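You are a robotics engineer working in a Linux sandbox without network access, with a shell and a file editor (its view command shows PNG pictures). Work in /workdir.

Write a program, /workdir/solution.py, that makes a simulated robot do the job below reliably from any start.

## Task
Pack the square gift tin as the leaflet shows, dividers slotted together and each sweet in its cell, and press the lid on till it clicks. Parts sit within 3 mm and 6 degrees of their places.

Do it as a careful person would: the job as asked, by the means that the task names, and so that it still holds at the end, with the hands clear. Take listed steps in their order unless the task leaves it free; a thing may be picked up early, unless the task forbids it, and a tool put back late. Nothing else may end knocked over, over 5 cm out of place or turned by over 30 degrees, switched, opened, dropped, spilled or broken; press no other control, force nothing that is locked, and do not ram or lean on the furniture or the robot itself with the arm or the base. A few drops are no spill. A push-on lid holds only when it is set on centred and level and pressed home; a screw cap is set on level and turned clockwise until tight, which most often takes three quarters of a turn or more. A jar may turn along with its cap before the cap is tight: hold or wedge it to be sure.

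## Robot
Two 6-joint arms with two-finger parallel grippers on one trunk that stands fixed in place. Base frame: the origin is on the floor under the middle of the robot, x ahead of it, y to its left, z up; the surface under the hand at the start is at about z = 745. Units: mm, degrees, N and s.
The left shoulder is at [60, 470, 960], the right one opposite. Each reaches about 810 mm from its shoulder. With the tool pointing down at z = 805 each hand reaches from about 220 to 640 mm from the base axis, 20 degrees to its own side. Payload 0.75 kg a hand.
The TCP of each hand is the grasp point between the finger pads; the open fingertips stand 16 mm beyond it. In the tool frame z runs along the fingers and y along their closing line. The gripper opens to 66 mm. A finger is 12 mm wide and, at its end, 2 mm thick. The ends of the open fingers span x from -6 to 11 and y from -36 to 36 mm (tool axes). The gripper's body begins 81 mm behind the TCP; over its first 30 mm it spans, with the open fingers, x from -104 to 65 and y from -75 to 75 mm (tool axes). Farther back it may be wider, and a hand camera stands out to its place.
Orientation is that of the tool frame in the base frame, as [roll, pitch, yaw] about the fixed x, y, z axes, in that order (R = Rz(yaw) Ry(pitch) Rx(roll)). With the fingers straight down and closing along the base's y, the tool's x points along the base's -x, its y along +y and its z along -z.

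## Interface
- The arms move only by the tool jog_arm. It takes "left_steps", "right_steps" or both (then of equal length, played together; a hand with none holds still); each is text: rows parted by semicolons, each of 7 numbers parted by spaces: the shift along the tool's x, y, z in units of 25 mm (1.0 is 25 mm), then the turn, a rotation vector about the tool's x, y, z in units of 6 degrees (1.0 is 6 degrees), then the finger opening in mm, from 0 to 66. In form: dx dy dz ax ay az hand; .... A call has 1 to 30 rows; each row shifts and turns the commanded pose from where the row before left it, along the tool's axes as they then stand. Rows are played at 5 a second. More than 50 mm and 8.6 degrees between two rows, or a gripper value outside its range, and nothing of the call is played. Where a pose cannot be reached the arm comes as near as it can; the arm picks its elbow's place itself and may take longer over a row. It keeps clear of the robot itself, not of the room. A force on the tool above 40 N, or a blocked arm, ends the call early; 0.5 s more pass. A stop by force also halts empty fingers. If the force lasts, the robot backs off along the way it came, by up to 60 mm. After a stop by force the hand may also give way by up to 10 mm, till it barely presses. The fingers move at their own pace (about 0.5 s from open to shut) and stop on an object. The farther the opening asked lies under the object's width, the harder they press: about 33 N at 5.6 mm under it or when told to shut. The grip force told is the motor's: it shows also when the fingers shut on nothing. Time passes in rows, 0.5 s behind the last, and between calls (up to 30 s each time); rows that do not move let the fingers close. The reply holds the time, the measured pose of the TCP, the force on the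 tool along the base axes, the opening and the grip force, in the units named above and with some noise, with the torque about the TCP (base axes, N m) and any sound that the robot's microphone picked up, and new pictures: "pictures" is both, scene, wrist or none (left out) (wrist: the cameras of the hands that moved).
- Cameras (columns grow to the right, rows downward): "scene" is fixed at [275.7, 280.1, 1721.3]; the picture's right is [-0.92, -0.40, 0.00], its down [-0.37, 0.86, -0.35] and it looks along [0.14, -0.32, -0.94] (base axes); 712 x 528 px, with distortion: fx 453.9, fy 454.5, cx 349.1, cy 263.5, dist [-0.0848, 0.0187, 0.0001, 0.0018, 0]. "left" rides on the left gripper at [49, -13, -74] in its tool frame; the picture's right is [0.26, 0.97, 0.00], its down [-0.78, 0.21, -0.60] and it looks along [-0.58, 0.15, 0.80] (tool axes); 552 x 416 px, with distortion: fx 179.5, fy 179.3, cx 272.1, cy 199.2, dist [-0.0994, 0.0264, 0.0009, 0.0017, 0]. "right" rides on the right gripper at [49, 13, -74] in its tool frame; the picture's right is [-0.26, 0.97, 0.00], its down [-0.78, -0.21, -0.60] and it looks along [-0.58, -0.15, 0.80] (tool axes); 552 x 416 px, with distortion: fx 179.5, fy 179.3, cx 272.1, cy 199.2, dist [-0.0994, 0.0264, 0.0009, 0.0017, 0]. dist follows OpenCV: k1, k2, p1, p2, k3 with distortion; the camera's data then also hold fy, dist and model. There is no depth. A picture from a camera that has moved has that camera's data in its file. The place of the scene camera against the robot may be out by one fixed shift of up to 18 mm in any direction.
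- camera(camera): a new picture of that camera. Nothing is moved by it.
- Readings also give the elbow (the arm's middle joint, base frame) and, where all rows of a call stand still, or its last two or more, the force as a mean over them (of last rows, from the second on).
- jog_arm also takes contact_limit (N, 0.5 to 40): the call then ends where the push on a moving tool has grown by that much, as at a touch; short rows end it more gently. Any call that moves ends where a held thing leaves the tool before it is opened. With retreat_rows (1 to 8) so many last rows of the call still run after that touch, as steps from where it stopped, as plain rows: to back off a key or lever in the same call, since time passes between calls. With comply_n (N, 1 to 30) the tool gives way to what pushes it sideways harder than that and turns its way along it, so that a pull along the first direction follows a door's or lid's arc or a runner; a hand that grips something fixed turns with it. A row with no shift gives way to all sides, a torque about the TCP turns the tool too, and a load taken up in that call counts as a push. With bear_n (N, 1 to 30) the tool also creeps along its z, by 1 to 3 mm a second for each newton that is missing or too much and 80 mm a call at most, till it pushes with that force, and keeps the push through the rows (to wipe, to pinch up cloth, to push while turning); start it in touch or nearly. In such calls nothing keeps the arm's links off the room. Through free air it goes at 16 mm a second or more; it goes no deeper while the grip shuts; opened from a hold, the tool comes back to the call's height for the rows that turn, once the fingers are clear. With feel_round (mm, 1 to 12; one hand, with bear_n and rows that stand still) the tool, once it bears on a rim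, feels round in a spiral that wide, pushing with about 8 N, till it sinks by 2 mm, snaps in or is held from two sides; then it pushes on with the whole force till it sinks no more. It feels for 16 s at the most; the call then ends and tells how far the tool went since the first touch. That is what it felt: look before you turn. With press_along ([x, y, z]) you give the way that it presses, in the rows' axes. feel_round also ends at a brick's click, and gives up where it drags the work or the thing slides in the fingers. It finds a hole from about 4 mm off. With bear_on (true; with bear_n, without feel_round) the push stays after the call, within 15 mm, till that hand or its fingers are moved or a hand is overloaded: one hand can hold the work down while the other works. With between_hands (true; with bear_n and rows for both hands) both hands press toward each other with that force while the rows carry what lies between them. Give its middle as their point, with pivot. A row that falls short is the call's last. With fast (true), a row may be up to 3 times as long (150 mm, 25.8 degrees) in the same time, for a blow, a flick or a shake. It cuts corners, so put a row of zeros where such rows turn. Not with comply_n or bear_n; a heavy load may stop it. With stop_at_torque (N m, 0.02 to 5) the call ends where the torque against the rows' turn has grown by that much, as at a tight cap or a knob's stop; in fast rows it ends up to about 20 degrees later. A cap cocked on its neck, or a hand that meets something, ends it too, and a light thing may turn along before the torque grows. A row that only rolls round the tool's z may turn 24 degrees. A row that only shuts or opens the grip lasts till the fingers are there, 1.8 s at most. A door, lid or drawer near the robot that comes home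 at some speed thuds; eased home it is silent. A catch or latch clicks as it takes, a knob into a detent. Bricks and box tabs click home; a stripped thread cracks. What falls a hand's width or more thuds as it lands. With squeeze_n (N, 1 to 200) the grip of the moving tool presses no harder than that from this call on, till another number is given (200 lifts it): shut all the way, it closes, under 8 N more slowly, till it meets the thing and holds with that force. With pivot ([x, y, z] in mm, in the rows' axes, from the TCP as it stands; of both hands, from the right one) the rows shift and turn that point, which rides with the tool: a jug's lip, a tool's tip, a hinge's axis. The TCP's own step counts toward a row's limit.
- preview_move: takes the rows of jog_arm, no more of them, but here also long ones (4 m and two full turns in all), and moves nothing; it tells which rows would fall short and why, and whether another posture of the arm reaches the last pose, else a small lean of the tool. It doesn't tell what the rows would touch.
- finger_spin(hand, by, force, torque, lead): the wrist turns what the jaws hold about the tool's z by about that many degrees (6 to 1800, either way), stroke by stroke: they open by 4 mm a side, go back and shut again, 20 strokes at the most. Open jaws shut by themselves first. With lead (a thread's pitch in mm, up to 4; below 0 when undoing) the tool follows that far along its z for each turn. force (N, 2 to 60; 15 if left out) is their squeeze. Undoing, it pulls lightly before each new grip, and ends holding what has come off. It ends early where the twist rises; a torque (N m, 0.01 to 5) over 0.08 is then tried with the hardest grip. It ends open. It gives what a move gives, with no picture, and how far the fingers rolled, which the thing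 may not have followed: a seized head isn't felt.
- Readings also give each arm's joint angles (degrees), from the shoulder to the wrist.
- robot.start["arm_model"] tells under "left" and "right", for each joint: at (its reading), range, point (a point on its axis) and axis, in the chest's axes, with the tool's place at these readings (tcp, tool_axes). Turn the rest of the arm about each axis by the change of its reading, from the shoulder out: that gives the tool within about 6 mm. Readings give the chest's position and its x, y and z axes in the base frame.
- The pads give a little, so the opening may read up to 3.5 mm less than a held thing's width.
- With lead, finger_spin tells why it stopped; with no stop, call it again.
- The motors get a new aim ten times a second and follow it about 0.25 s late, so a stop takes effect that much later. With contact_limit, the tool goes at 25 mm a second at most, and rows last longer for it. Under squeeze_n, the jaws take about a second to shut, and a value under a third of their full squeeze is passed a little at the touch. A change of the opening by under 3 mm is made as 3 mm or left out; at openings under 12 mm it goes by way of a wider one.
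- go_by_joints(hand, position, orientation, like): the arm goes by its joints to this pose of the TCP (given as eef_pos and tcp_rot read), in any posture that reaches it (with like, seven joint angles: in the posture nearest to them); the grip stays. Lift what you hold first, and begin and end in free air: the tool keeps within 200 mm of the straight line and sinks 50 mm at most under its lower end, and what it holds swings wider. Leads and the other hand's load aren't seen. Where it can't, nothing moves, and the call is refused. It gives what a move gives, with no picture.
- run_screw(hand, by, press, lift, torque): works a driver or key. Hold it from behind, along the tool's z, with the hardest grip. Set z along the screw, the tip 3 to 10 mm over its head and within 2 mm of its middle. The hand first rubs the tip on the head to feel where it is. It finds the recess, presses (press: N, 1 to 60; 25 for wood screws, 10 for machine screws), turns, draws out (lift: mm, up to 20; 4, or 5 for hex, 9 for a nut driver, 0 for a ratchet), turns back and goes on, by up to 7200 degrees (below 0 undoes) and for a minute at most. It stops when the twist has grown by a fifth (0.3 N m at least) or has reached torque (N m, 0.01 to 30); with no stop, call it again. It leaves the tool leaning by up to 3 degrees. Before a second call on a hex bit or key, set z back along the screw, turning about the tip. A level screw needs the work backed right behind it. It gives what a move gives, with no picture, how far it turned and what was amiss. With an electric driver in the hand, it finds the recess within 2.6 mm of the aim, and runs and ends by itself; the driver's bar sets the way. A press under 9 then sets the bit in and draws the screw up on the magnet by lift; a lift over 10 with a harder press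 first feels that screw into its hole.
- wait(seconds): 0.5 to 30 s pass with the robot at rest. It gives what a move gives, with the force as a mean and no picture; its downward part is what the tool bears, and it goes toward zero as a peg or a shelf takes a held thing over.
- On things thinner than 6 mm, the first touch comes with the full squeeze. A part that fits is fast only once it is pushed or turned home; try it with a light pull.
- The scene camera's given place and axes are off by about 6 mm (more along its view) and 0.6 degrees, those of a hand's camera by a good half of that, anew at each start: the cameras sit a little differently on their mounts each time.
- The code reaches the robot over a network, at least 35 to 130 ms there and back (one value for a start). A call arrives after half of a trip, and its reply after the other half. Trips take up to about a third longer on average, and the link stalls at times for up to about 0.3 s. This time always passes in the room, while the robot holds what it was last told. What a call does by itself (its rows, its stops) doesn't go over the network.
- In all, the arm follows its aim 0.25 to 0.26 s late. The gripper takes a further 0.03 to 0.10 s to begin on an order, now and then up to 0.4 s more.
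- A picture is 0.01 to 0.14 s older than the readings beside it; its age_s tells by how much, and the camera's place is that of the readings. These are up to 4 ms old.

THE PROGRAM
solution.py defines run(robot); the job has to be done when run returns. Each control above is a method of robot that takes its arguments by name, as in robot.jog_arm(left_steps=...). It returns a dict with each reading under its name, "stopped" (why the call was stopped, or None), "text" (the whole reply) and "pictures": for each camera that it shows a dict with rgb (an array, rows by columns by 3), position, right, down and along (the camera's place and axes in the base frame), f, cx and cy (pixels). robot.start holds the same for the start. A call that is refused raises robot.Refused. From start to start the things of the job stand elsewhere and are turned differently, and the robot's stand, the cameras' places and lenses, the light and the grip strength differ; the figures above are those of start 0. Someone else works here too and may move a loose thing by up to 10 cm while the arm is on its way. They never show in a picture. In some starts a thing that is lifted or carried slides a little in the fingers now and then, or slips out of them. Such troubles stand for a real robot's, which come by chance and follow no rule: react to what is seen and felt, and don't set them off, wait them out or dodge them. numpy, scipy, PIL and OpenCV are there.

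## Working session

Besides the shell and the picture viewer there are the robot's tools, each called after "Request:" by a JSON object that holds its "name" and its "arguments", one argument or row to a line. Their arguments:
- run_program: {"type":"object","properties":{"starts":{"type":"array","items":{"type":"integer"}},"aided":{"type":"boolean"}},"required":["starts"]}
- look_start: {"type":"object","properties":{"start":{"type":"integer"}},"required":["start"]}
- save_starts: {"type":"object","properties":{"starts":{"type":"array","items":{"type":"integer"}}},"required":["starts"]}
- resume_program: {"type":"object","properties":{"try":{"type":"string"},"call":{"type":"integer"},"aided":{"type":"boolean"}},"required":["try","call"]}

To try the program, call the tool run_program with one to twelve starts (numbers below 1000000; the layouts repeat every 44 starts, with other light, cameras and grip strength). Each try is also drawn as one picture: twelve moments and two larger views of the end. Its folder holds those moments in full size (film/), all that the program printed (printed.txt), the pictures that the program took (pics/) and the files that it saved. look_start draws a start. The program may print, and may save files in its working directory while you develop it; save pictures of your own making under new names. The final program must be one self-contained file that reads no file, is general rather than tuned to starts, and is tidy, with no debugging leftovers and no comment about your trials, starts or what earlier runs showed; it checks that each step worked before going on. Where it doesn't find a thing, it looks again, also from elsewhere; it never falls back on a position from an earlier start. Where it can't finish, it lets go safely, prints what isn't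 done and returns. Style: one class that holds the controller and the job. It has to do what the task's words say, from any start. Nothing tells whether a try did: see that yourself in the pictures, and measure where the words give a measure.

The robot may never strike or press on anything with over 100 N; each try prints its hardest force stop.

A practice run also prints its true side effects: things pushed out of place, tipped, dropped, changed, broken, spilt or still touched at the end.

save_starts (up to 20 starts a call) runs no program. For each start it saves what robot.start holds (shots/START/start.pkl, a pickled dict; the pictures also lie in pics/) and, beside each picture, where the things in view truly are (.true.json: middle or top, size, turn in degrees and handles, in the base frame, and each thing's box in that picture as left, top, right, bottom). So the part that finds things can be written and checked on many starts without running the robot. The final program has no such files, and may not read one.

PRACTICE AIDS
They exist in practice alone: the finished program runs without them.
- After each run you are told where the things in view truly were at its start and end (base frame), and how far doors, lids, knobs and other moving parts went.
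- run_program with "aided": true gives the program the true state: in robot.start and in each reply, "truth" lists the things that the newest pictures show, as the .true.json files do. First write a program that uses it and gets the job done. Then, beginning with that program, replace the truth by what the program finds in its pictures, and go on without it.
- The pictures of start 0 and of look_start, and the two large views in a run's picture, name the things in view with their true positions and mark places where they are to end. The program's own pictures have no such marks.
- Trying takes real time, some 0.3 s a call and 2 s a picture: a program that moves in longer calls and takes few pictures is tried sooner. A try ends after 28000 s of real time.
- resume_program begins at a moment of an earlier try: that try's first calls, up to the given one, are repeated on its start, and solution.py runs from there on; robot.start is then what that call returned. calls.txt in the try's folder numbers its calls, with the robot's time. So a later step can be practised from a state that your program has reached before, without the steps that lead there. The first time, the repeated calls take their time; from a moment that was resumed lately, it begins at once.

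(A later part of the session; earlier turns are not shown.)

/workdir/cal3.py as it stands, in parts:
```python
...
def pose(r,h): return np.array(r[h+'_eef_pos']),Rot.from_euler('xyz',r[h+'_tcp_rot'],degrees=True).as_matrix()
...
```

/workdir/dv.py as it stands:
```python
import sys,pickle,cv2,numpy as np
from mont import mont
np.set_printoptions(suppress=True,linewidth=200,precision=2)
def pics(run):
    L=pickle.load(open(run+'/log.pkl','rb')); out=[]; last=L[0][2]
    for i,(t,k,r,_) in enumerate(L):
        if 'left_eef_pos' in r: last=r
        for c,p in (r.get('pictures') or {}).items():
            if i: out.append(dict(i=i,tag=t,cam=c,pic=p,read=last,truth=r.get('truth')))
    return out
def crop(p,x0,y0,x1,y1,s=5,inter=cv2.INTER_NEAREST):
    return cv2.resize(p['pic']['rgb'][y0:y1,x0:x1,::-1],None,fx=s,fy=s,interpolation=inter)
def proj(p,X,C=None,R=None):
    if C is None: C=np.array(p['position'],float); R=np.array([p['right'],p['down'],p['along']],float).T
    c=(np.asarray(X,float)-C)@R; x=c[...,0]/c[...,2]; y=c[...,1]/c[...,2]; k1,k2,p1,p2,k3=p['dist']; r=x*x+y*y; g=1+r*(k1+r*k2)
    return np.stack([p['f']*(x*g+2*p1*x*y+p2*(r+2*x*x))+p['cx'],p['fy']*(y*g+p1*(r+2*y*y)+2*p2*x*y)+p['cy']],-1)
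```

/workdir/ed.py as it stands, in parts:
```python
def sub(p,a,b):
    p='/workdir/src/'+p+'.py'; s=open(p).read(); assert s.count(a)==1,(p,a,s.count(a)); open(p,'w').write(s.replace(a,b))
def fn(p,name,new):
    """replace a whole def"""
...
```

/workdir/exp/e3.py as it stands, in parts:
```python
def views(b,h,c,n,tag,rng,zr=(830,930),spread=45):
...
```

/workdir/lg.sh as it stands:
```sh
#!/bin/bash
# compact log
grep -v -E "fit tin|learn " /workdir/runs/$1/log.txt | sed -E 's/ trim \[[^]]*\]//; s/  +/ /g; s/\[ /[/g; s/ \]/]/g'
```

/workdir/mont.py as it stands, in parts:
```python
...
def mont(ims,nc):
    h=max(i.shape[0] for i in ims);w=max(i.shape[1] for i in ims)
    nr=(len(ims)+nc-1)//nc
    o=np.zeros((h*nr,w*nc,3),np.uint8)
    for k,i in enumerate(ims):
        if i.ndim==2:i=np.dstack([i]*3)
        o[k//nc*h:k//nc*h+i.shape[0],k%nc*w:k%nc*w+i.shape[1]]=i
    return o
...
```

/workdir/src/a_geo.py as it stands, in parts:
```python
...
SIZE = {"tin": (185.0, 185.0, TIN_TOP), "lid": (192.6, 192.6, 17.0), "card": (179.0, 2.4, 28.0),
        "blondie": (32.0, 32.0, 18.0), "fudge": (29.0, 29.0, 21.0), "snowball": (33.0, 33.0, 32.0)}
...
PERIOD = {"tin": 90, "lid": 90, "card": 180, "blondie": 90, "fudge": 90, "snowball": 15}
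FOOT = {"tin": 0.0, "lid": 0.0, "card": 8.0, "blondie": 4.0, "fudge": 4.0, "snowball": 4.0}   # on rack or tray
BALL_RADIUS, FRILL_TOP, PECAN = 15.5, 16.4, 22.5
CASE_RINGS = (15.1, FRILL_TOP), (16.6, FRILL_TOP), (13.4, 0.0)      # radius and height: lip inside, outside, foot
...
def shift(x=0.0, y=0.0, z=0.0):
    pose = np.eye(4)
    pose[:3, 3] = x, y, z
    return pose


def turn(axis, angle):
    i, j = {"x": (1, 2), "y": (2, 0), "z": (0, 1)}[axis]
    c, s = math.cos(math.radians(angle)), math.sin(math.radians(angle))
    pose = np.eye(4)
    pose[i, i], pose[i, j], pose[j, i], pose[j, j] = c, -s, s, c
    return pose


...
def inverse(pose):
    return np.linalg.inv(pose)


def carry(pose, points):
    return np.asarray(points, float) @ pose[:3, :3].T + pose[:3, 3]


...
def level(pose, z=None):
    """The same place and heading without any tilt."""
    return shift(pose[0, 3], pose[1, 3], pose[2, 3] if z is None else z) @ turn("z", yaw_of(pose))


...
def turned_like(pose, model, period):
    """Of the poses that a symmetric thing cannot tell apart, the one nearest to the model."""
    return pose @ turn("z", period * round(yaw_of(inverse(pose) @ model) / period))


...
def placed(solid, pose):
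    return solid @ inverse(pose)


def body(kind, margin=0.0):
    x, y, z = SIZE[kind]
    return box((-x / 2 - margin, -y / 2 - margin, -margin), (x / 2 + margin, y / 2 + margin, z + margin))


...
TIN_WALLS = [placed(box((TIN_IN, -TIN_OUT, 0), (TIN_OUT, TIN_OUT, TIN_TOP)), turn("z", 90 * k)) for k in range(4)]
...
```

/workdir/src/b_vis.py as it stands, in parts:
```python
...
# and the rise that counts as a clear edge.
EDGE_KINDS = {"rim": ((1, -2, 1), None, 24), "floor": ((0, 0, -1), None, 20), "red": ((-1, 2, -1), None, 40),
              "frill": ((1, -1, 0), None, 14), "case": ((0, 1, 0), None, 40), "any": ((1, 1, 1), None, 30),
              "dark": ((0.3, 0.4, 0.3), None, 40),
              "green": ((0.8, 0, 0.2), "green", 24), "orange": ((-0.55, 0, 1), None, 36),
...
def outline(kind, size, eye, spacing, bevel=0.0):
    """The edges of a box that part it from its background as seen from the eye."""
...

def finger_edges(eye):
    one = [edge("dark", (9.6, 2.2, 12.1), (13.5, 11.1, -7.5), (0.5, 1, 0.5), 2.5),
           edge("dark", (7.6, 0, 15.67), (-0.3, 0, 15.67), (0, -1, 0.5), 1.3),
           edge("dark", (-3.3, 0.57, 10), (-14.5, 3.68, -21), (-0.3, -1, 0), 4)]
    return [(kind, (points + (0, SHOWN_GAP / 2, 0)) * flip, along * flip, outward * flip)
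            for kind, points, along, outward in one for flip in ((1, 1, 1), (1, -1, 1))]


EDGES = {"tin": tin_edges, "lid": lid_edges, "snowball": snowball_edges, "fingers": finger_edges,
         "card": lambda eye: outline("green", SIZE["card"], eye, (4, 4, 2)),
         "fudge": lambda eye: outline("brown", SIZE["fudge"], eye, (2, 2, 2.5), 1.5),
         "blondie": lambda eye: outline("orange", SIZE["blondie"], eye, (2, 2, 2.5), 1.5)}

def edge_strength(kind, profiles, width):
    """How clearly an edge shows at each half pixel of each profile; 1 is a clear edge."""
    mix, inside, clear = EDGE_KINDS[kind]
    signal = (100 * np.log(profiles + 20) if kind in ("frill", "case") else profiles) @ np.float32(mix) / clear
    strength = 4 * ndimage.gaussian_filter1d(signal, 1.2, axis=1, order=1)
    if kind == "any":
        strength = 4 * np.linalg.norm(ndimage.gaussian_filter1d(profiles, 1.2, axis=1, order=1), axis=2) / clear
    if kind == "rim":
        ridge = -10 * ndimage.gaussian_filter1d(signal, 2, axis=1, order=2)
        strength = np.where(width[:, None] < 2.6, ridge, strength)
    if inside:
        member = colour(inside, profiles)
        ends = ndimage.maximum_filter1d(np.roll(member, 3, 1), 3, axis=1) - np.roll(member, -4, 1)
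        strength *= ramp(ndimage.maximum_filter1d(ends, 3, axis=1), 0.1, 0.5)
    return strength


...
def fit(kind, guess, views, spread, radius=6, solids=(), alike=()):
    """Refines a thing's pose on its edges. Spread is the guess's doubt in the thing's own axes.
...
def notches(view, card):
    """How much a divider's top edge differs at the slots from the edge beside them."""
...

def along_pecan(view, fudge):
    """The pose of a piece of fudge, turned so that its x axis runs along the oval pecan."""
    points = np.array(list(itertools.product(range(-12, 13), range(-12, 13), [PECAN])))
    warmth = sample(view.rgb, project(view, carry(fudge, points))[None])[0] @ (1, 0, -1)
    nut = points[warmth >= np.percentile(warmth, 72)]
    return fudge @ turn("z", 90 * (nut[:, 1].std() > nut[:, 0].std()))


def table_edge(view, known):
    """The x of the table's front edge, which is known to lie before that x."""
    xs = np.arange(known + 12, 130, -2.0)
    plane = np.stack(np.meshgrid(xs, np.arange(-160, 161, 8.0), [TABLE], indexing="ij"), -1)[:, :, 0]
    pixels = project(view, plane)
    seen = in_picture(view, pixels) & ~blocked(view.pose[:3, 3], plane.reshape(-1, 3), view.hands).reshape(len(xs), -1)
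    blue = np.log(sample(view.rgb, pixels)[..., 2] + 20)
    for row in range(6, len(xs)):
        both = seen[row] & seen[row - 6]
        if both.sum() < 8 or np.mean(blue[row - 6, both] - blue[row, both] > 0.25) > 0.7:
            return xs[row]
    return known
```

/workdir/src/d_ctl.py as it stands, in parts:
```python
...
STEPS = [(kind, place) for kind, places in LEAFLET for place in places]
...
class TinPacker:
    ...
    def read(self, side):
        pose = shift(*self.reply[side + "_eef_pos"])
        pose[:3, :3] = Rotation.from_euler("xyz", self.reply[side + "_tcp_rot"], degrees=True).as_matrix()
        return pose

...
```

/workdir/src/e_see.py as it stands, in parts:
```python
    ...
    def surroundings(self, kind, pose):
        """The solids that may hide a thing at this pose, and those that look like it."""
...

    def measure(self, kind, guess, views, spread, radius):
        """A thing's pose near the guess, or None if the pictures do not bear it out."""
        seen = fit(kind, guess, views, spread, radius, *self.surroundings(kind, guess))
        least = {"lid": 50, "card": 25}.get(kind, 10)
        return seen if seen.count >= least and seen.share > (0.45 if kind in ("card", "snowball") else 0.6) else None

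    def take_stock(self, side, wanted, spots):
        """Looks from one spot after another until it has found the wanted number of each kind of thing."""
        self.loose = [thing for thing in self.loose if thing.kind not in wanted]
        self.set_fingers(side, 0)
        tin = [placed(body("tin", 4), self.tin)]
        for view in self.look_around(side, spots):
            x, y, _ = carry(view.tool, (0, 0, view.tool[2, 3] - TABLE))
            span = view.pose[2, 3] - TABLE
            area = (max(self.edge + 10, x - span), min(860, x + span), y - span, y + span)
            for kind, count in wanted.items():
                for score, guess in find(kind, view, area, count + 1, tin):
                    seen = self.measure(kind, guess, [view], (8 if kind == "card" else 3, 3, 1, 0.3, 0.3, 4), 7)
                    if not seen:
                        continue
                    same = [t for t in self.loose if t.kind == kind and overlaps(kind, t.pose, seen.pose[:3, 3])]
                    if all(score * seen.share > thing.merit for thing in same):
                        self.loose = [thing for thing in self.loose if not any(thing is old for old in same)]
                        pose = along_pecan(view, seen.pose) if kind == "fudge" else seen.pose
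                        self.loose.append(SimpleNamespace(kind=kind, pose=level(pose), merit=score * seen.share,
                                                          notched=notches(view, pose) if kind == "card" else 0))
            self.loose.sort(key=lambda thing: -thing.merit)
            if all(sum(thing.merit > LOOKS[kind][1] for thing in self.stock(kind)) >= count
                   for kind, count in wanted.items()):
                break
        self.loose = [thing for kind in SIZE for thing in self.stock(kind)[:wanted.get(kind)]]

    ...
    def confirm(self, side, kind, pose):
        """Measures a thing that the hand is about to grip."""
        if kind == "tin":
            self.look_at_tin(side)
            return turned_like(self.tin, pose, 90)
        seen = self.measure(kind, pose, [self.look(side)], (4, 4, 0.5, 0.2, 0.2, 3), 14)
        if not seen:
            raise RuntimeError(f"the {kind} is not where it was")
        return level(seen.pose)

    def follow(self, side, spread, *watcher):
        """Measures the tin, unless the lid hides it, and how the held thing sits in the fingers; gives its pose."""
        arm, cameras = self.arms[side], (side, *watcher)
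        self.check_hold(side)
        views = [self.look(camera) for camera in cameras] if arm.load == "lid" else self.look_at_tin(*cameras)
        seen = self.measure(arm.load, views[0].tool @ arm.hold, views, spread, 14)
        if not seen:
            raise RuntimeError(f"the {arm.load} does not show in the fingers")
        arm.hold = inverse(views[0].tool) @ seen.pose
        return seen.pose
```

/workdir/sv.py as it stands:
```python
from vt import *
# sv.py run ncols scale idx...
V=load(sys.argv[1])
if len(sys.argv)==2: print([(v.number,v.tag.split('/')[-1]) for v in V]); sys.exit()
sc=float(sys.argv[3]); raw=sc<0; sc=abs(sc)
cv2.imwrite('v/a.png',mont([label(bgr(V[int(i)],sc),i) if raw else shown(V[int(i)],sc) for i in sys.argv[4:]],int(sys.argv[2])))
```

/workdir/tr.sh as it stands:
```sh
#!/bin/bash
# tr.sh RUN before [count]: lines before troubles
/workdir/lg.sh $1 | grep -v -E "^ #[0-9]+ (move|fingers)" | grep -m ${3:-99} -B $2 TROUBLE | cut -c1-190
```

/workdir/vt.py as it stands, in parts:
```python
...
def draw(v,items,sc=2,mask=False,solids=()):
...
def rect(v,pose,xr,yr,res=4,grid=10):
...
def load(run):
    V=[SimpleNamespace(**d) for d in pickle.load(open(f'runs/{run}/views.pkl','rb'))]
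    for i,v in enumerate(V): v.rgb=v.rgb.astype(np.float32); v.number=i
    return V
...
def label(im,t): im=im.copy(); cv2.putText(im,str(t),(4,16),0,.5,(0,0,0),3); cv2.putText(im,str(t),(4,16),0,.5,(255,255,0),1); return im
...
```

```bash
cd /workdir && ls runs | tail -8; cat zv.py; cat t13.py; ./tr.sh 019_start11 6 4 2>/dev/null | head -60
```

```text
015_start0
016_start0
017_start0
018_start0
019_start1
019_start11
019_start15
019_start6
from vt import *
# zv.py run ncols scale radius idx...   zoom round the last fitted thing
V=load(sys.argv[1]); sc=float(sys.argv[3]); raw=sc<0; sc=abs(sc); r=int(sys.argv[4]); out=[]
for i in sys.argv[5:]:
    v=V[int(i)]; k,p,g=v.fits[-1]; P=carry(v.pose@p,(0,0,SIZE[k][2]/2))
    im=bgr(v,sc) if raw else draw(v,[(k,v.pose@p)],sc)
    out.append(label(around(v,im,P,sc,r),'%s #%d %s'%(i,v.call,v.tag.split('/')[-2])))
cv2.imwrite('v/a.png',mont(out,int(sys.argv[2])))
from vt import *
exec(open('src/c_plan.py').read()); exec(open('src/d_ctl.py').read().split('class ')[0])
V=load(sys.argv[1]); kind=sys.argv[2]; rng=np.random.default_rng(0); E={}; ims=[]
for v in V:
    T=truths(v.truth); tn=[f for f in v.fits if f[0]=='tin']
    if tn and 'tin' in T: tin=v.pose@tn[-1][1]; M=tin@inverse(turned_like(T['tin'][0],tin,90))
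    F=[f for f in v.fits if f[0]==kind]
    if kind not in T or not F or 'stock' in v.tag: continue
    tag=v.tag.split('/')[-2]; p=v.pose@F[-1][1]; g=v.pose@F[-1][2]
    t=min([M@x for x in T[kind]],key=lambda x:np.linalg.norm((x-p)[:3,3]))
    sol=[placed(w,tin) for w in TIN_WALLS]+[placed(body('card',1.5),tin@pl) for _,pl in STEPS[:4]]
    cell=in_cell(kind,p,tin); key=tag+('_cell' if cell else '')
    for k in range(2):
        g2=(g if tag=='follow' else level(t,749))@shift(*rng.normal(size=2)*(1 if tag=='follow' else 3))
        r=fit(kind,g2,[v],(2,1,1,1.5,2,3) if tag=='follow' else (4,4,.5,.2,.2,3),14,sol)
        e=(inverse(level(v.tool))[:3,:3]@(r.pose-t)[:3,3]); E.setdefault(key,[]).append([*e,r.count,r.share])
    if v.number in map(int,sys.argv[3:]): ims.append(label(around(v,draw(v,[(kind,r.pose)],3.5),carry(r.pose,(0,0,15)),3.5,56),v.number))
for k,e in E.items(): e=np.array(e); print(k,len(e),'mean',e.mean(0),'sd',e.std(0),'min',e.min(0),'max',e.max(0))
if ims: cv2.imwrite('v/a.png',mont(ims,4))
 follow fudge in tin [0.82 58.41 40.32] [0.21 0.23 -89.72] tip [-0.8 0.38 13.56]
 fit fudge [114] at [313.2 12.9 748.7] 89.7 d [0.4 1.4 -0.1 0. 0.1 -1.6] n 49 0.82
 OFFSET fudge [60. -60. 4.] [-59.43 121.61 -0.19 0.01 0.16 -1.59]
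 PICK left fudge [313. 13.] [60. -60.] cost 8.9 lean 0 roll 0 4 yaw -0 turn 0
 fit fudge [115] at [312.9 13.8 748.3] 91.3 d [0.9 0.3 -0.4 0. -0.1 1.7] n 52 0.87
 fit fudge [116] at [306.1 13.9 747.7] 90.9 d [0.3 6.8 -0.6 -0. 0. -0.4] n 24 0.56
TROUBLE the fudge is not where it was
--
 fit fudge [125] at [312.7 13.6 748.8] 91.5 d [0.8 2.2 -0.1 0.1 -0.1 0.3] n 57 0.95
 fit fudge [125] at [376.1 -45.9 748.9] 91.1 d [-0. 0. 0. 0. -0. -0.] n 0 0.00
 fit fudge [125] at [434.9 15.3 748.9] 91.1 d [0. 0. 0. -0. -0. -0.] n 0 0.00
 PICK left fudge [313. 14.] [60. -60.] cost 8.9 lean 0 roll 0 4 yaw 1 turn 0
 fit fudge [126] at [313.3 13.8 748.3] 90.4 d [0.2 -0.6 -0.5 0. 0. -1.1] n 49 0.82
 fit fudge [127] at [307. 14. 747.7] 90.8 d [0.2 6.3 -0.6 -0. 0. 0.4] n 22 0.48
TROUBLE the fudge is not where it was
--
 fit fudge [136] at [312.8 13.7 748.8] 91.8 d [0.9 2.2 -0.1 0.1 -0.1 0.6] n 52 0.87
 fit fudge [136] at [376.3 -45.9 748.9] 91.1 d [0. 0. 0. -0. -0. -0.] n 0 0.00
 fit fudge [136] at [435.1 15.3 748.9] 91.1 d [-0. 0. 0. -0. -0. -0.] n 0 0.00
 PICK left fudge [313. 14.] [60. -60.] cost 8.9 lean 0 roll 0 4 yaw 2 turn 0
 fit fudge [137] at [313.1 13.9 748.4] 91.6 d [0.2 -0.2 -0.4 0. -0.1 -0.1] n 49 0.82
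 fit fudge [138] at [313.2 14. 747.9] 91.3 d [0.1 -0.1 -0.5 0. -0.1 -0.3] n 36 0.60
TROUBLE the fudge is not where it was
--
 follow fudge in tin [-60.95 -60.36 39.79] [-4.1 -0.4 0.5] tip [0.2 0.24 12.74]
 fit fudge [162] at [435.8 -45.6 749.] 89.4 d [-2.1 1. -0.2 -0.1 -0.1 -2.1] n 45 0.75
 OFFSET fudge [-60. -60. 4.] [-1.89 0.95 0.4 -0.12 -0.07 -2.17]
 PICK right fudge [436. -46.] [-60. -60.] cost 14.2 lean 0 roll -4 -4 yaw 89 turn 0
 fit fudge [163] at [435.6 -46.1 748.3] 89.3 d [-0.5 0.2 -0.6 -0.1 -0. -0.1] n 46 0.77
 fit fudge [164] at [435.6 -49.2 748.1] 89.3 d [-3. -0.1 -0.3 -0. -0. 0.] n 26 0.46
TROUBLE the fudge is not where it was
```

```bash
cd /workdir && cat vt.py && python zv.py 019_start11 3 3 70 115 116 127 138 163 164
```

```text
from dv import *
import json,time
exec(open('src/a_geo.py').read()+open('src/b_vis.py').read())
NM={'gift':'tin','lid':'lid','divider':'card','fudge':'fudge','snow':'snowball','blond':'blondie'}
def truths(things):
    out={}
    for t in things:
        k=[v for a,v in NM.items() if a in t['name']]
        if k: out.setdefault(k[0],[]).append(shift(*t['centre'][:2],t['foot_top_z'][0])@turn('z',t['yaw']))
    return out
def truth(s): return truths(json.load(open(f'shots/{s}/pics/000_scene.true.json'))['things'])
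def calviews(s,tags):
    CAL=pickle.load(open('cal5.pkl','rb')); out=[]
    for e in pics(f'runs/006_start{s}'):
        if e['tag'] in tags:
            h=e['cam']; v=make_view(e['pic']); c=CAL[s,h]; M=np.eye(4); M[:3,3],M[:3,:3]=c['m']; sg=-1 if h=='left' else 1
            q=joints_for(h,v.pose@inverse(M))+c['x'][:6]*[sg,1,1,sg,1,sg]; M[:3,3],M[:3,:3]=c['true']; v.tool=tool_pose(h,q); v.raw=v.pose; v.pose=v.tool@M
            v.gap=e['read'][h+'_finger_gap']; v.hands=gripper(v.tool,v.gap); v.side=h; out.append(v)
    return out
def draw(v,items,sc=2,mask=False,solids=()):
    im=cv2.resize(v.rgb[:,:,::-1].astype(np.uint8),None,fx=sc,fy=sc,interpolation=cv2.INTER_CUBIC)
    if mask:
        h,w=v.rgb.shape[:2]; g=np.stack(np.meshgrid(np.arange(w),np.arange(h)),-1).reshape(-1,1,2).astype(float)
        K=np.array([[v.focal[0],0,v.centre[0]],[0,v.focal[1],v.centre[1]],[0,0,1]]); u=cv2.undistortPoints(g,K,np.array(v.dist))[:,0]
        m=blocked(v.pose[:3,3],carry(v.pose,np.c_[u,np.ones(len(u))]*300),v.hands).reshape(h,w).astype(np.uint8)
        cv2.drawContours(im,cv2.findContours(cv2.resize(m,None,fx=sc,fy=sc),cv2.RETR_LIST,cv2.CHAIN_APPROX_NONE)[0],-1,(0,255,0),1)
    for it in items:
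        k,p=it[:2]; col=it[2] if len(it)>2 else (255,255,0)
        for e in EDGES[k](carry(inverse(p),v.pose[:3,3])):
            X=carry(p,e[1]); X=X[~blocked(v.pose[:3,3],X,[*v.hands,*solids] if k!='finger' else [])]
            for u in project(v,X):
                if abs(u).max()<2000: cv2.circle(im,tuple(np.round(((u+.5)*sc-.5)*16).astype(int).tolist()),14,col,-1,cv2.LINE_AA,4)
    return im
def around(v,im,P,sc,r=60):
    u=((project(v,np.array(P)))*sc).astype(int); r=int(r*sc); im=np.pad(im,((r,r),(r,r),(0,0))); u=np.clip(u,0,np.array(im.shape[1::-1])-2*r)
    return im[u[1]:u[1]+2*r,u[0]:u[0]+2*r]

def rect(v,pose,xr,yr,res=4,grid=10):
    xs=np.arange(xr[0],xr[1],1/res);ys=np.arange(yr[1],yr[0],-1/res)
    G=np.stack(np.meshgrid(xs,ys,[0]),-1)[:,:,0]
    im=cv2.remap(v.rgb,project(v,carry(pose,G)).astype(np.float32),None,cv2.INTER_CUBIC).clip(0,255).astype(np.uint8)[:,:,::-1].copy()
    if grid:
        for x in range(-300,300,grid):
            for y in range(-300,300,grid):
                cv2.circle(im,(int(round((x-xr[0])*res)),int(round((yr[1]-y)*res))),2 if x==0 or y==0 else 1,(255,255,0),-1)
    return im

def load(run):
    V=[SimpleNamespace(**d) for d in pickle.load(open(f'runs/{run}/views.pkl','rb'))]
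    for i,v in enumerate(V): v.rgb=v.rgb.astype(np.float32); v.number=i
    return V
def bgr(v,sc=1): return cv2.resize(v.rgb[:,:,::-1].astype(np.uint8),None,fx=sc,fy=sc,interpolation=cv2.INTER_AREA if sc<1 else cv2.INTER_CUBIC)
def label(im,t): im=im.copy(); cv2.putText(im,str(t),(4,16),0,.5,(0,0,0),3); cv2.putText(im,str(t),(4,16),0,.5,(255,255,0),1); return im
S8=[1, 6, 11, 15, 18, 19, 20, 26, 2, 13, 27, 30]
def shown(v,sc=1,mask=False,guess=False,kinds=None):
    it=[(k,v.pose@g,(255,0,255)) for k,p,g in v.fits if guess and (not kinds or k in kinds)]+[(k,v.pose@p) for k,p,g in v.fits if not kinds or k in kinds]
    return label(draw(v,it,sc,mask),'%d #%d %s'%(v.number,v.call,v.tag))
```

View /workdir/v/a.png

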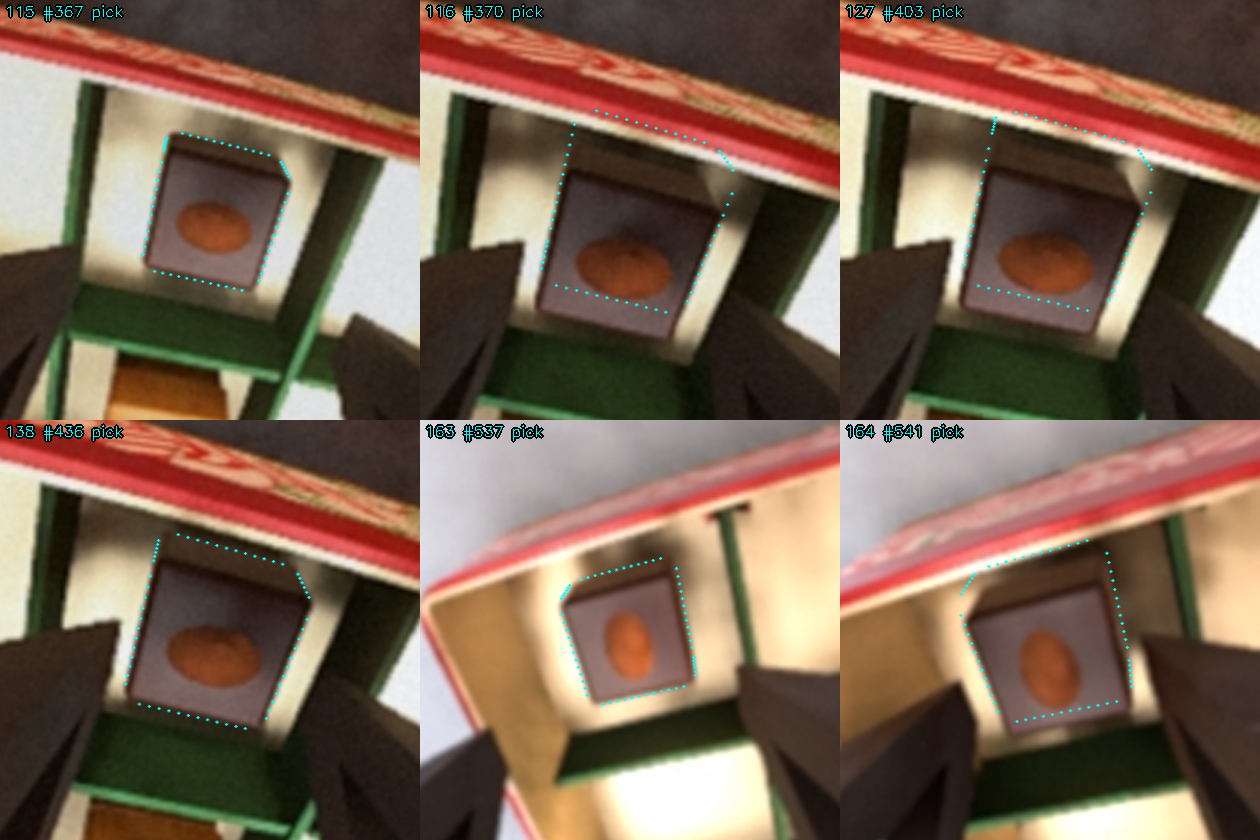

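```bash
cd /workdir && ls runs/*/views.pkl && cat > t15.py <<'E'
from vt import *
import glob
ims=[]
for r in sorted(glob.glob('runs/*/views.pkl')):
    run=r.split('/')[1]
    try: V=load(run)
    except Exception as e: continue
    F=[(v,f) for v in V for f in getattr(v,'fits',[]) if f[0]=='fudge']
    if not F: continue
    F.sort(key=lambda x:np.linalg.norm(x[1][1][:3,3]))
    for v,f in (F[0],F[len(F)//3],F[-1]):
        ims.append(label(rect(v,v.pose@f[1]@shift(z=21.5),(-20,20),(-20,20),4,10),'%s %d'%(run[2:],v.number)))
print(len(ims)); cv2.imwrite('v/a.png',mont(ims,9))
E
python t15.py
```

```text
runs/008_start1/views.pkl
runs/008_start11/views.pkl
runs/008_start13/views.pkl
runs/008_start15/views.pkl
runs/008_start18/views.pkl
runs/008_start19/views.pkl
runs/008_start2/views.pkl
runs/008_start20/views.pkl
runs/008_start26/views.pkl
runs/008_start27/views.pkl
runs/008_start30/views.pkl
runs/008_start6/views.pkl
runs/009_start0/views.pkl
runs/009_start11/views.pkl
runs/009_start18/views.pkl
runs/010_start0/views.pkl
runs/011_start0/views.pkl
runs/012_start1/views.pkl
runs/012_start11/views.pkl
runs/012_start6/views.pkl
runs/013_start0/views.pkl
runs/014_start1/views.pkl
runs/015_start0/views.pkl
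runs/016_start0/views.pkl
runs/017_start0/views.pkl
runs/018_start0/views.pkl
runs/019_start1/views.pkl
runs/019_start11/views.pkl
runs/019_start15/views.pkl
runs/019_start6/views.pkl
27
```

View /workdir/v/a.png

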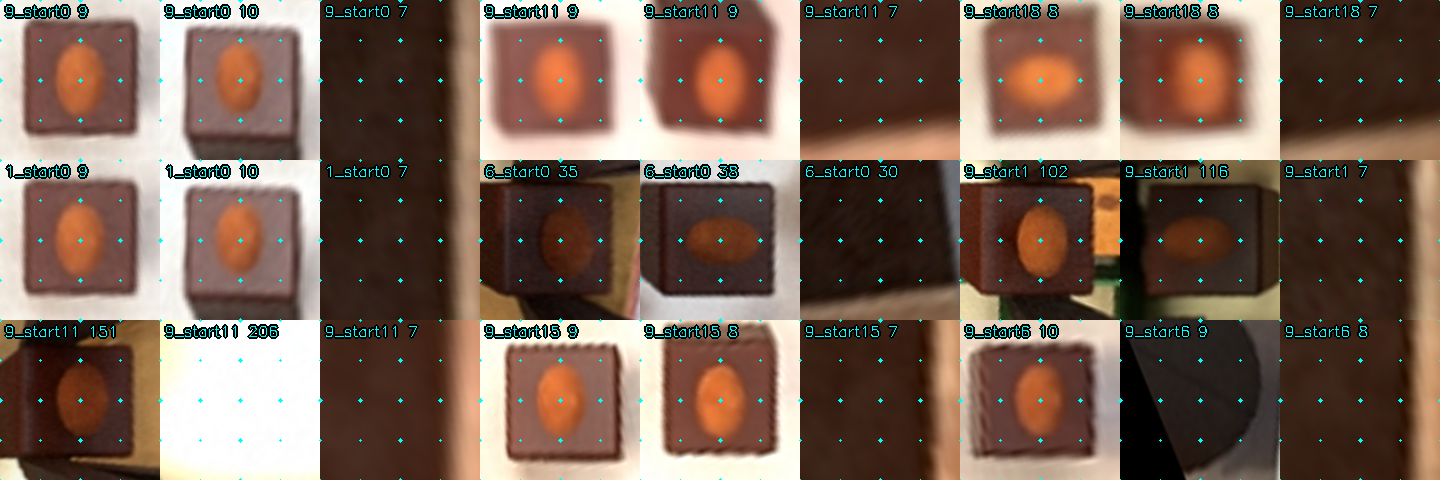

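```bash
cd /workdir && ./tr.sh 019_start1 5; ./tr.sh 019_start15 5 2; python sv.py 019_start1 2 1.2 136 137; cp v/a.png v/b.png; python sv.py 019_start15 2 1.2 34 35
```

```text
 fit snowball [136] at [328.6 64.5 749.3] 73.0 d [-0.5 -0. -0. -0. -0. -0.] n 44 0.76
 OFFSET snowball [60. 0. 4.] [-0.3 -0.02 0.15 -0.04 -0.03 0.04]
SNAP 465 ('snowball', array([0., -60., 4.])) t 861
 PICK right snowball [482. -299.] [0. -60.] cost 3.0 lean 4 roll 0 0 yaw 15 turn -105
 fit snowball [137] at [481.6 -299.3 748.9] -0.0 d [0. -0. 0. 0. 0. -0.] n 0 0.00
TROUBLE the snowball is not where it was
 calibrated ('left', 5) guides -38.9 [343.93 -7.95 745.] 90.4
SNAP 102 ('card', array([0., -30., 4.])) t 251
 PICK left card [293. 276.] [0. -30.] cost 1.2 lean 0 roll 0 0 yaw -97 turn 0
 fit card [34] at [293.4 277.5 751.4] 83.1 d [1.1 -0.6 -0. -0.1 -0. -0.1] n 62 0.97
 fit card [35] at [293.6 277.4 751.4] 83.1 d [0. -0.2 0. 0. -0. 0.1] n 23 0.88
TROUBLE the card is not where it was
--
 OFFSET card [0. -30. 4.] [0.92 -0.18 -0.26 0.25 0.22 0.02]
SNAP 184 ('card', array([0., 30., 4.])) t 363
 PICK left card [333. 268.] [0. 30.] cost 3.6 lean 8 roll 0 0 yaw -97 turn 0
 fit card [70] at [332.5 271.5 752.5] 82.9 d [3.4 0.9 -0.1 -0. -0. 0.1] n 52 0.93
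 fit card [71] at [332.2 271.5 752.4] 82.9 d [0. 0.3 -0. -0. -0. -0.] n 19 0.79
TROUBLE the card is not where it was
```

View /workdir/v/b.png

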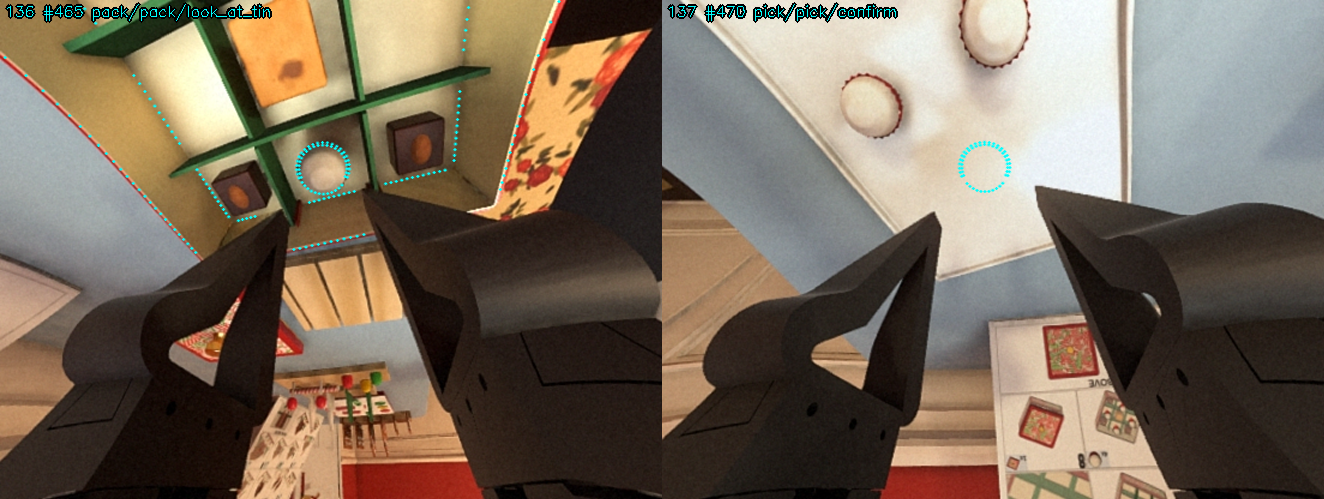

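View /workdir/v/a.png

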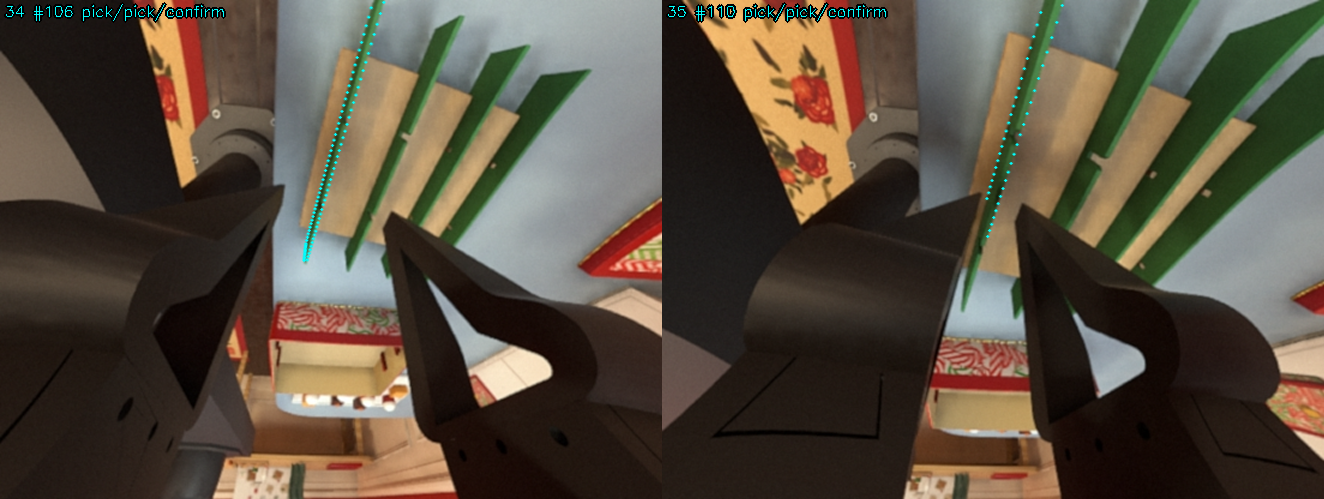

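```bash
cd /workdir && cat ed.py && cat > /tmp/e.py <<'E'
from ed import *
sub('a_geo','BALL_RADIUS, FRILL_TOP, PECAN = 15.5, 16.4, 22.5','BALL_RADIUS, FRILL_TOP = 15.5, 16.4\nPECAN = (9.0, 6.0, 21.5)                                    # half length, half width, height')
sub('b_vis','''              "dark": ((0.3, 0.4, 0.3), None, 40),''','''              "dark": ((0.3, 0.4, 0.3), None, 40), "pecan": ((-0.7, -0.3, 0.8), None, 20),''')
sub('b_vis','''def finger_edges(eye):''','''def fudge_edges(eye):
    """Its outline, and that of the oval pecan, which lies along its x axis."""
    angle = np.radians(np.arange(0, 360, 12.0))
    round_ = np.c_[np.cos(angle), np.sin(angle), 0 * angle]
    outward = round_ / PECAN / np.linalg.norm(round_ / PECAN, axis=1, keepdims=True)
    pecan = "pecan", (round_ + (0, 0, 1)) * PECAN, np.cross((0, 0, 1), outward), outward
    return outline("brown", SIZE["fudge"], eye, (2, 2, 2.5), 1.5) + [pecan]


def finger_edges(eye):''')
sub('b_vis','''         "fudge": lambda eye: outline("brown", SIZE["fudge"], eye, (2, 2, 2.5), 1.5),\n''','')
sub('b_vis','"snowball": snowball_edges, "fingers"','"snowball": snowball_edges, "fudge": fudge_edges, "fingers"')
sub('b_vis','if kind in ("frill", "case") else','if kind in ("frill", "case", "pecan") else')
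s=open('src/b_vis.py').read(); a=s.index('def along_pecan'); b=s.index('def table_edge'); open('src/b_vis.py','w').write(s[:a]+s[b:])
fn('e_see','measure','''    def measure(self, kind, guess, views, spread, radius):
        """A thing's pose near the guess, or None if the pictures do not bear it out."""
        around = self.surroundings(kind, guess)
        seen = fit(kind, guess, views, spread, radius, *around)
        if kind == "fudge":
            across = fit(kind, guess @ turn("z", 90), views, np.take(spread, (1, 0, 2, 4, 3, 5)), radius, *around)
            seen = max(seen, across, key=lambda result: result.count)
        enough = seen.count >= (50 if kind == "lid" else 12)
        return seen if enough and seen.share > (0.45 if kind in ("card", "snowball") else 0.55) else None
''')
sub('e_see','''                        pose = along_pecan(view, seen.pose) if kind == "fudge" else seen.pose
                        self.loose.append(SimpleNamespace(kind=kind, pose=level(pose), merit=score * seen.share,
                                                          notched=notches(view, pose) if kind == "card" else 0))''','''                        self.loose.append(SimpleNamespace(kind=kind, pose=level(seen.pose), merit=score * seen.share,
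                                                          notched=notches(view, seen.pose) if kind == "card" else 0))''')
sub('e_see','''        return level(seen.pose)

    def follow''','''        return turned_like(level(seen.pose), pose, PERIOD[kind])

    def follow''')
sub('e_see','''        seen = self.measure(arm.load, views[0].tool @ arm.hold, views, spread, 14)
        if not seen:
            raise RuntimeError(f"the {arm.load} does not show in the fingers")
        arm.hold = inverse(views[0].tool) @ seen.pose
        return seen.pose''','''        guess = views[0].tool @ arm.hold
        seen = self.measure(arm.load, guess, views, spread, 14)
        if not seen:
            raise RuntimeError(f"the {arm.load} does not show in the fingers")
        pose = turned_like(seen.pose, guess, PERIOD[arm.load])
        arm.hold = inverse(views[0].tool) @ pose
        return pose''')
E
PYTHONPATH=. python /tmp/e.py && cat > t16.py <<'E'
from vt import *
exec(open('src/c_plan.py').read()); exec(open('src/d_ctl.py').read().split('class ')[0])
V=load(sys.argv[1]); kind='fudge'; ims=[]; tin=None
for v in V:
    tn=[f for f in v.fits if f[0]=='tin']
    if tn: tin=v.pose@tn[-1][1]
    F=[f for f in v.fits if f[0]==kind]
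    if not F or 'stock' in v.tag or 'around' in v.tag: continue
    sol=[placed(w,tin) for w in TIN_WALLS]+[placed(body('card',1.5),tin@pl) for _,pl in STEPS[:4]] if tin is not None else []
    for f in F[:1]:
        g=v.pose@f[2]; R=[fit(kind,g@turn('z',a),[v],(4,4,.5,.2,.2,3) if 'follow' not in v.tag else (2,2,1.5,2,2,3),14,sol) for a in (0,90)]
        r=max(R,key=lambda r:r.count)
        print(v.number,v.tag.split('/')[-2],[(int(x.count),round(x.share,2)) for x in R],(r.pose-v.pose@f[1])[:3,3].round(1))
        if v.number in map(int,sys.argv[2:]): ims.append(label(around(v,draw(v,[(kind,r.pose)],3),carry(r.pose,(0,0,15)),3,60),v.number))
if ims: cv2.imwrite('v/a.png',mont(ims,4))
E
python t16.py 019_start11 113 114 115 116 127 138 163 164
```

```text
def sub(p,a,b):
    p='/workdir/src/'+p+'.py'; s=open(p).read(); assert s.count(a)==1,(p,a,s.count(a)); open(p,'w').write(s.replace(a,b))
def fn(p,name,new):
    """replace a whole def"""
    import re
    p='/workdir/src/'+p+'.py'; L=open(p).read().split('\n')
    i=[k for k,l in enumerate(L) if re.match(r'( {4})?def %s\('%name,l)]; assert len(i)==1,(name,i); i=i[0]
    ind=len(L[i])-len(L[i].lstrip()); j=i+1
    while j<len(L) and (not L[j].strip() or len(L[j])-len(L[j].lstrip())>ind): j+=1
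    k=j
    while not L[j-1].strip(): j-=1
    open(p,'w').write('\n'.join(L[:i]+(new.strip('\n').split('\n')+L[j:] if new else L[k:])))
110 pick [(90, 1.0), (62, 0.69)] [0.  0.  0.3]
111 pick [(75, 0.83), (65, 0.72)] [-0.1 -0.   0.1]
112 follow [(39, 0.57), (64, 0.94)] [-0.  -0.1  0. ]
113 follow [(31, 0.46), (52, 0.8)] [-0.2  0.1  0.4]
114 pack [(74, 0.82), (44, 0.49)] [ 0.2 -0.1 -0.4]
115 pick [(71, 0.79), (55, 0.61)] [ 0.1  0.1 -0.3]
116 pick [(57, 0.63), (41, 0.46)] [ 7.1  0.2 -0.2]
125 look_into_tin [(0, 0.0), (0, 0.0)] [0. 0. 0.]
126 pick [(70, 0.78), (53, 0.59)] [ 0.   0.  -0.2]
127 pick [(56, 0.62), (28, 0.36)] [ 6.3  0.2 -0.3]
136 look_into_tin [(0, 0.0), (0, 0.0)] [-0. -0.  0.]
137 pick [(70, 0.78), (52, 0.58)] [ 0.1  0.  -0.2]
138 pick [(57, 0.63), (34, 0.44)] [-0.   0.  -0.2]
147 look_into_tin [(0, 0.0), (0, 0.0)] [0. 0. 0.]
148 pick [(74, 0.82), (59, 0.66)] [ 0.   0.  -0.2]
149 pick [(58, 0.64), (37, 0.41)] [ 7.9  0.3 -0.4]
150 follow [(35, 0.56), (45, 0.74)] [-0.1 -0.2  0.3]
151 follow [(37, 0.6), (53, 0.87)] [ 0.  -0.2  0.2]
152 pack [(89, 0.99), (64, 0.71)] [ 0.2  0.1 -0.7]
153 pick [(81, 0.9), (59, 0.66)] [-0.   0.   0.2]
154 pick [(74, 0.82), (63, 0.7)] [-0.1  0.   0.1]
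155 follow [(39, 0.57), (64, 0.98)] [-0.   0.1  0.1]
156 follow [(39, 0.57), (67, 0.99)] [0.  0.  0.1]
157 pack [(70, 0.78), (62, 0.69)] [ 0.1  0.  -0.5]
158 pick [(82, 0.91), (57, 0.63)] [-0.   0.2 -0.2]
159 pick [(81, 0.9), (64, 0.71)] [-0.   0.2 -0.1]
160 follow [(66, 0.94), (38, 0.54)] [ 0.1 -0.  -0.2]
161 follow [(70, 1.0), (42, 0.6)] [ 0.1 -0.  -0.1]
162 pack [(76, 0.84), (58, 0.64)] [ 0.   0.3 -0.7]
163 pick [(65, 0.72), (53, 0.59)] [ 0.   0.1 -0.2]
164 pick [(46, 0.51), (32, 0.36)] [ 0.3  4.3 -0.3]
173 look_into_tin [(0, 0.0), (0, 0.0)] [0. 0. 0.]
174 pick [(71, 0.79), (51, 0.57)] [ 0.1  0.1 -0.2]
175 pick [(49, 0.54), (37, 0.41)] [ 0.4  5.3 -0.5]
184 look_into_tin [(0, 0.0), (0, 0.0)] [0. 0. 0.]
185 pick [(69, 0.77), (54, 0.6)] [ 0.   0.  -0.2]
186 pick [(49, 0.54), (38, 0.42)] [ 0.3  5.  -0.4]
195 look_into_tin [(0, 0.0), (0, 0.0)] [0. 0. 0.]
196 pick [(78, 0.87), (56, 0.62)] [ 0.1  0.1 -0.2]
197 pick [(48, 0.53), (27, 0.33)] [ 0.4  5.7 -0.5]
206 look_into_tin [(0, 0.0), (0, 0.0)] [0. 0. 0.]
207 pick [(71, 0.79), (52, 0.58)] [ 0.   0.1 -0.2]
208 pick [(48, 0.53), (23, 0.3)] [ 0.4  6.1 -0.5]
217 look_into_tin [(0, 0.0), (0, 0.0)] [ 0. -0.  0.]
218 pick [(69, 0.77), (46, 0.51)] [ 0.1  0.1 -0.2]
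219 pick [(51, 0.57), (38, 0.42)] [ 0.4  5.8 -0.6]
228 look_into_tin [(0, 0.0), (0, 0.0)] [ 0. -0.  0.]
229 pick [(63, 0.7), (47, 0.52)] [ 0.   0.1 -0.2]
230 pick [(48, 0.53), (36, 0.4)] [ 0.4  5.4 -0.6]
```

View /workdir/v/a.png

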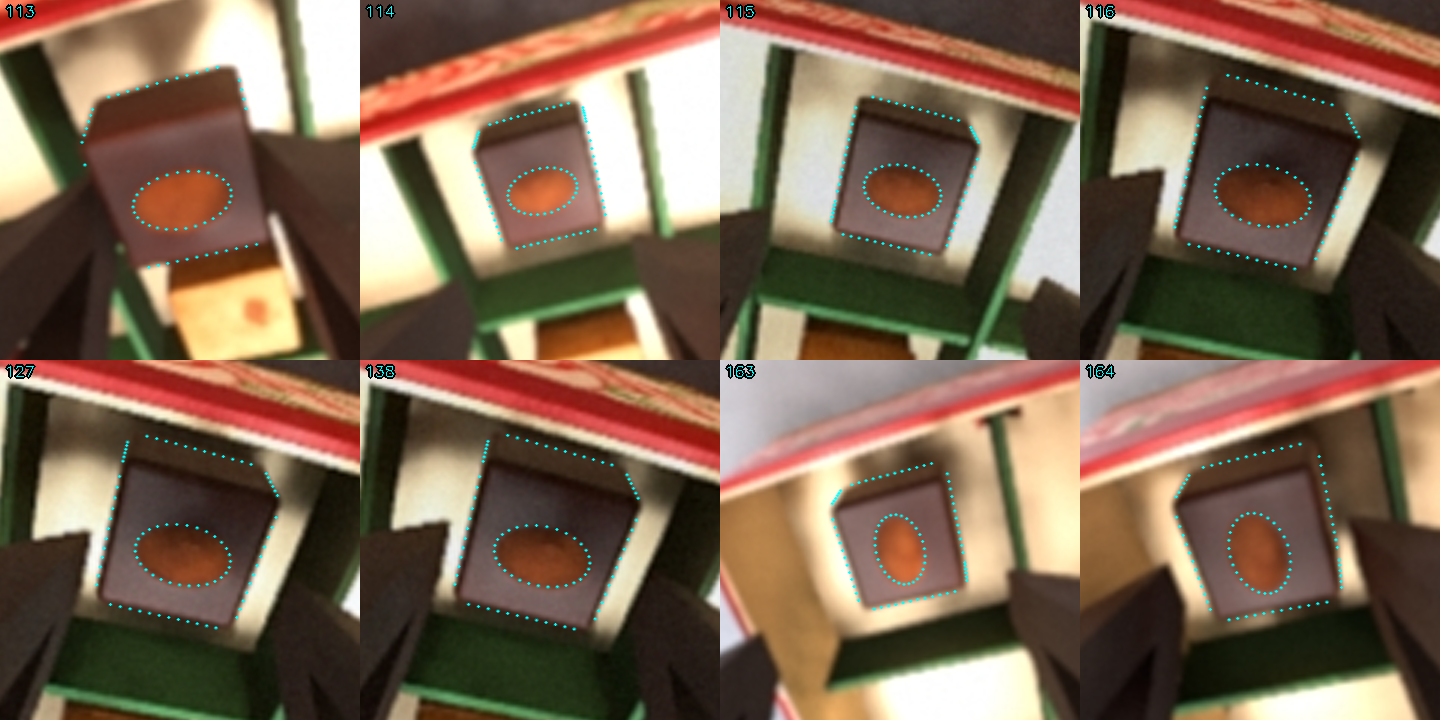

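```bash
cd /workdir && cat > t17.py <<'E'
from vt import *
import vt
exec(open('src/c_plan.py').read()); exec(open('src/d_ctl.py').read().split('class ')[0])
src=open('src/b_vis.py').read()
def variant(name,kind_,logs):
    g={}; exec(open('src/a_geo.py').read()+src.replace('("frill", "case", "pecan")',str(("frill","case","pecan")+logs)),g)
    if kind_: g['EDGE_KINDS'][name]=kind_
    return g['fit']
for kind,name,vs in (('fudge','brown',[(None,()),(((-0.3,1,0.1),None,20),('brown',)),(((-0.6,1.3,0),None,20),('brown',))]),('blondie','orange',[(None,()),(((-0.8,0,1),None,24),('orange',)),(((-1,0.5,0.7),None,24),('orange',))])):
  for k_,l in vs:
    F_=variant(name,k_,l); out=[]
    for run in ('019_start11','019_start1','016_start0'):
        tin=None
        for v in load(run):
            tn=[f for f in v.fits if f[0]=='tin']
            if tn: tin=v.pose@tn[-1][1]
            F=[f for f in v.fits if f[0]==kind]
            if not F or 'stock' in v.tag or 'around' in v.tag or 'into' in v.tag: continue
            sol=[placed(w,tin) for w in TIN_WALLS]+[placed(body('card',1.5),tin@pl) for _,pl in STEPS[:4]] if tin is not None else []
            f=F[0]; g=v.pose@f[2]
            r=max([F_(kind,g@turn('z',a),[v],(4,4,.5,.2,.2,3) if 'follow' not in v.tag else (2,2,1.5,2,2,3),14,sol) for a in (0,90)],key=lambda r:r.count)
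            out.append((r.share,np.linalg.norm((r.pose-v.pose@f[1])[:2,3])))
    o=np.array(out); print(kind,k_,len(o),np.percentile(o[:,0],(0,10,25,50)).round(2),np.percentile(o[:,1],(25,50,75)).round(2))
E
python t17.py
```

```text
fudge None 90 [0.51 0.63 0.79 0.87] [0.06 0.11 0.19]
fudge ((-0.3, 1, 0.1), None, 20) 90 [0.48 0.59 0.7  0.83] [0.23 0.36 0.55]
fudge ((-0.6, 1.3, 0), None, 20) 90 [0.48 0.58 0.71 0.84] [0.23 0.38 0.6 ]
blondie None 38 [0.42 0.6  0.66 0.91] [0.   0.05 0.18]
blondie ((-0.8, 0, 1), None, 24) 38 [0.64 0.67 0.79 0.85] [0.37 0.45 0.65]
blondie ((-1, 0.5, 0.7), None, 24) 38 [0.53 0.72 0.79 0.85] [0.31 0.39 0.61]
```

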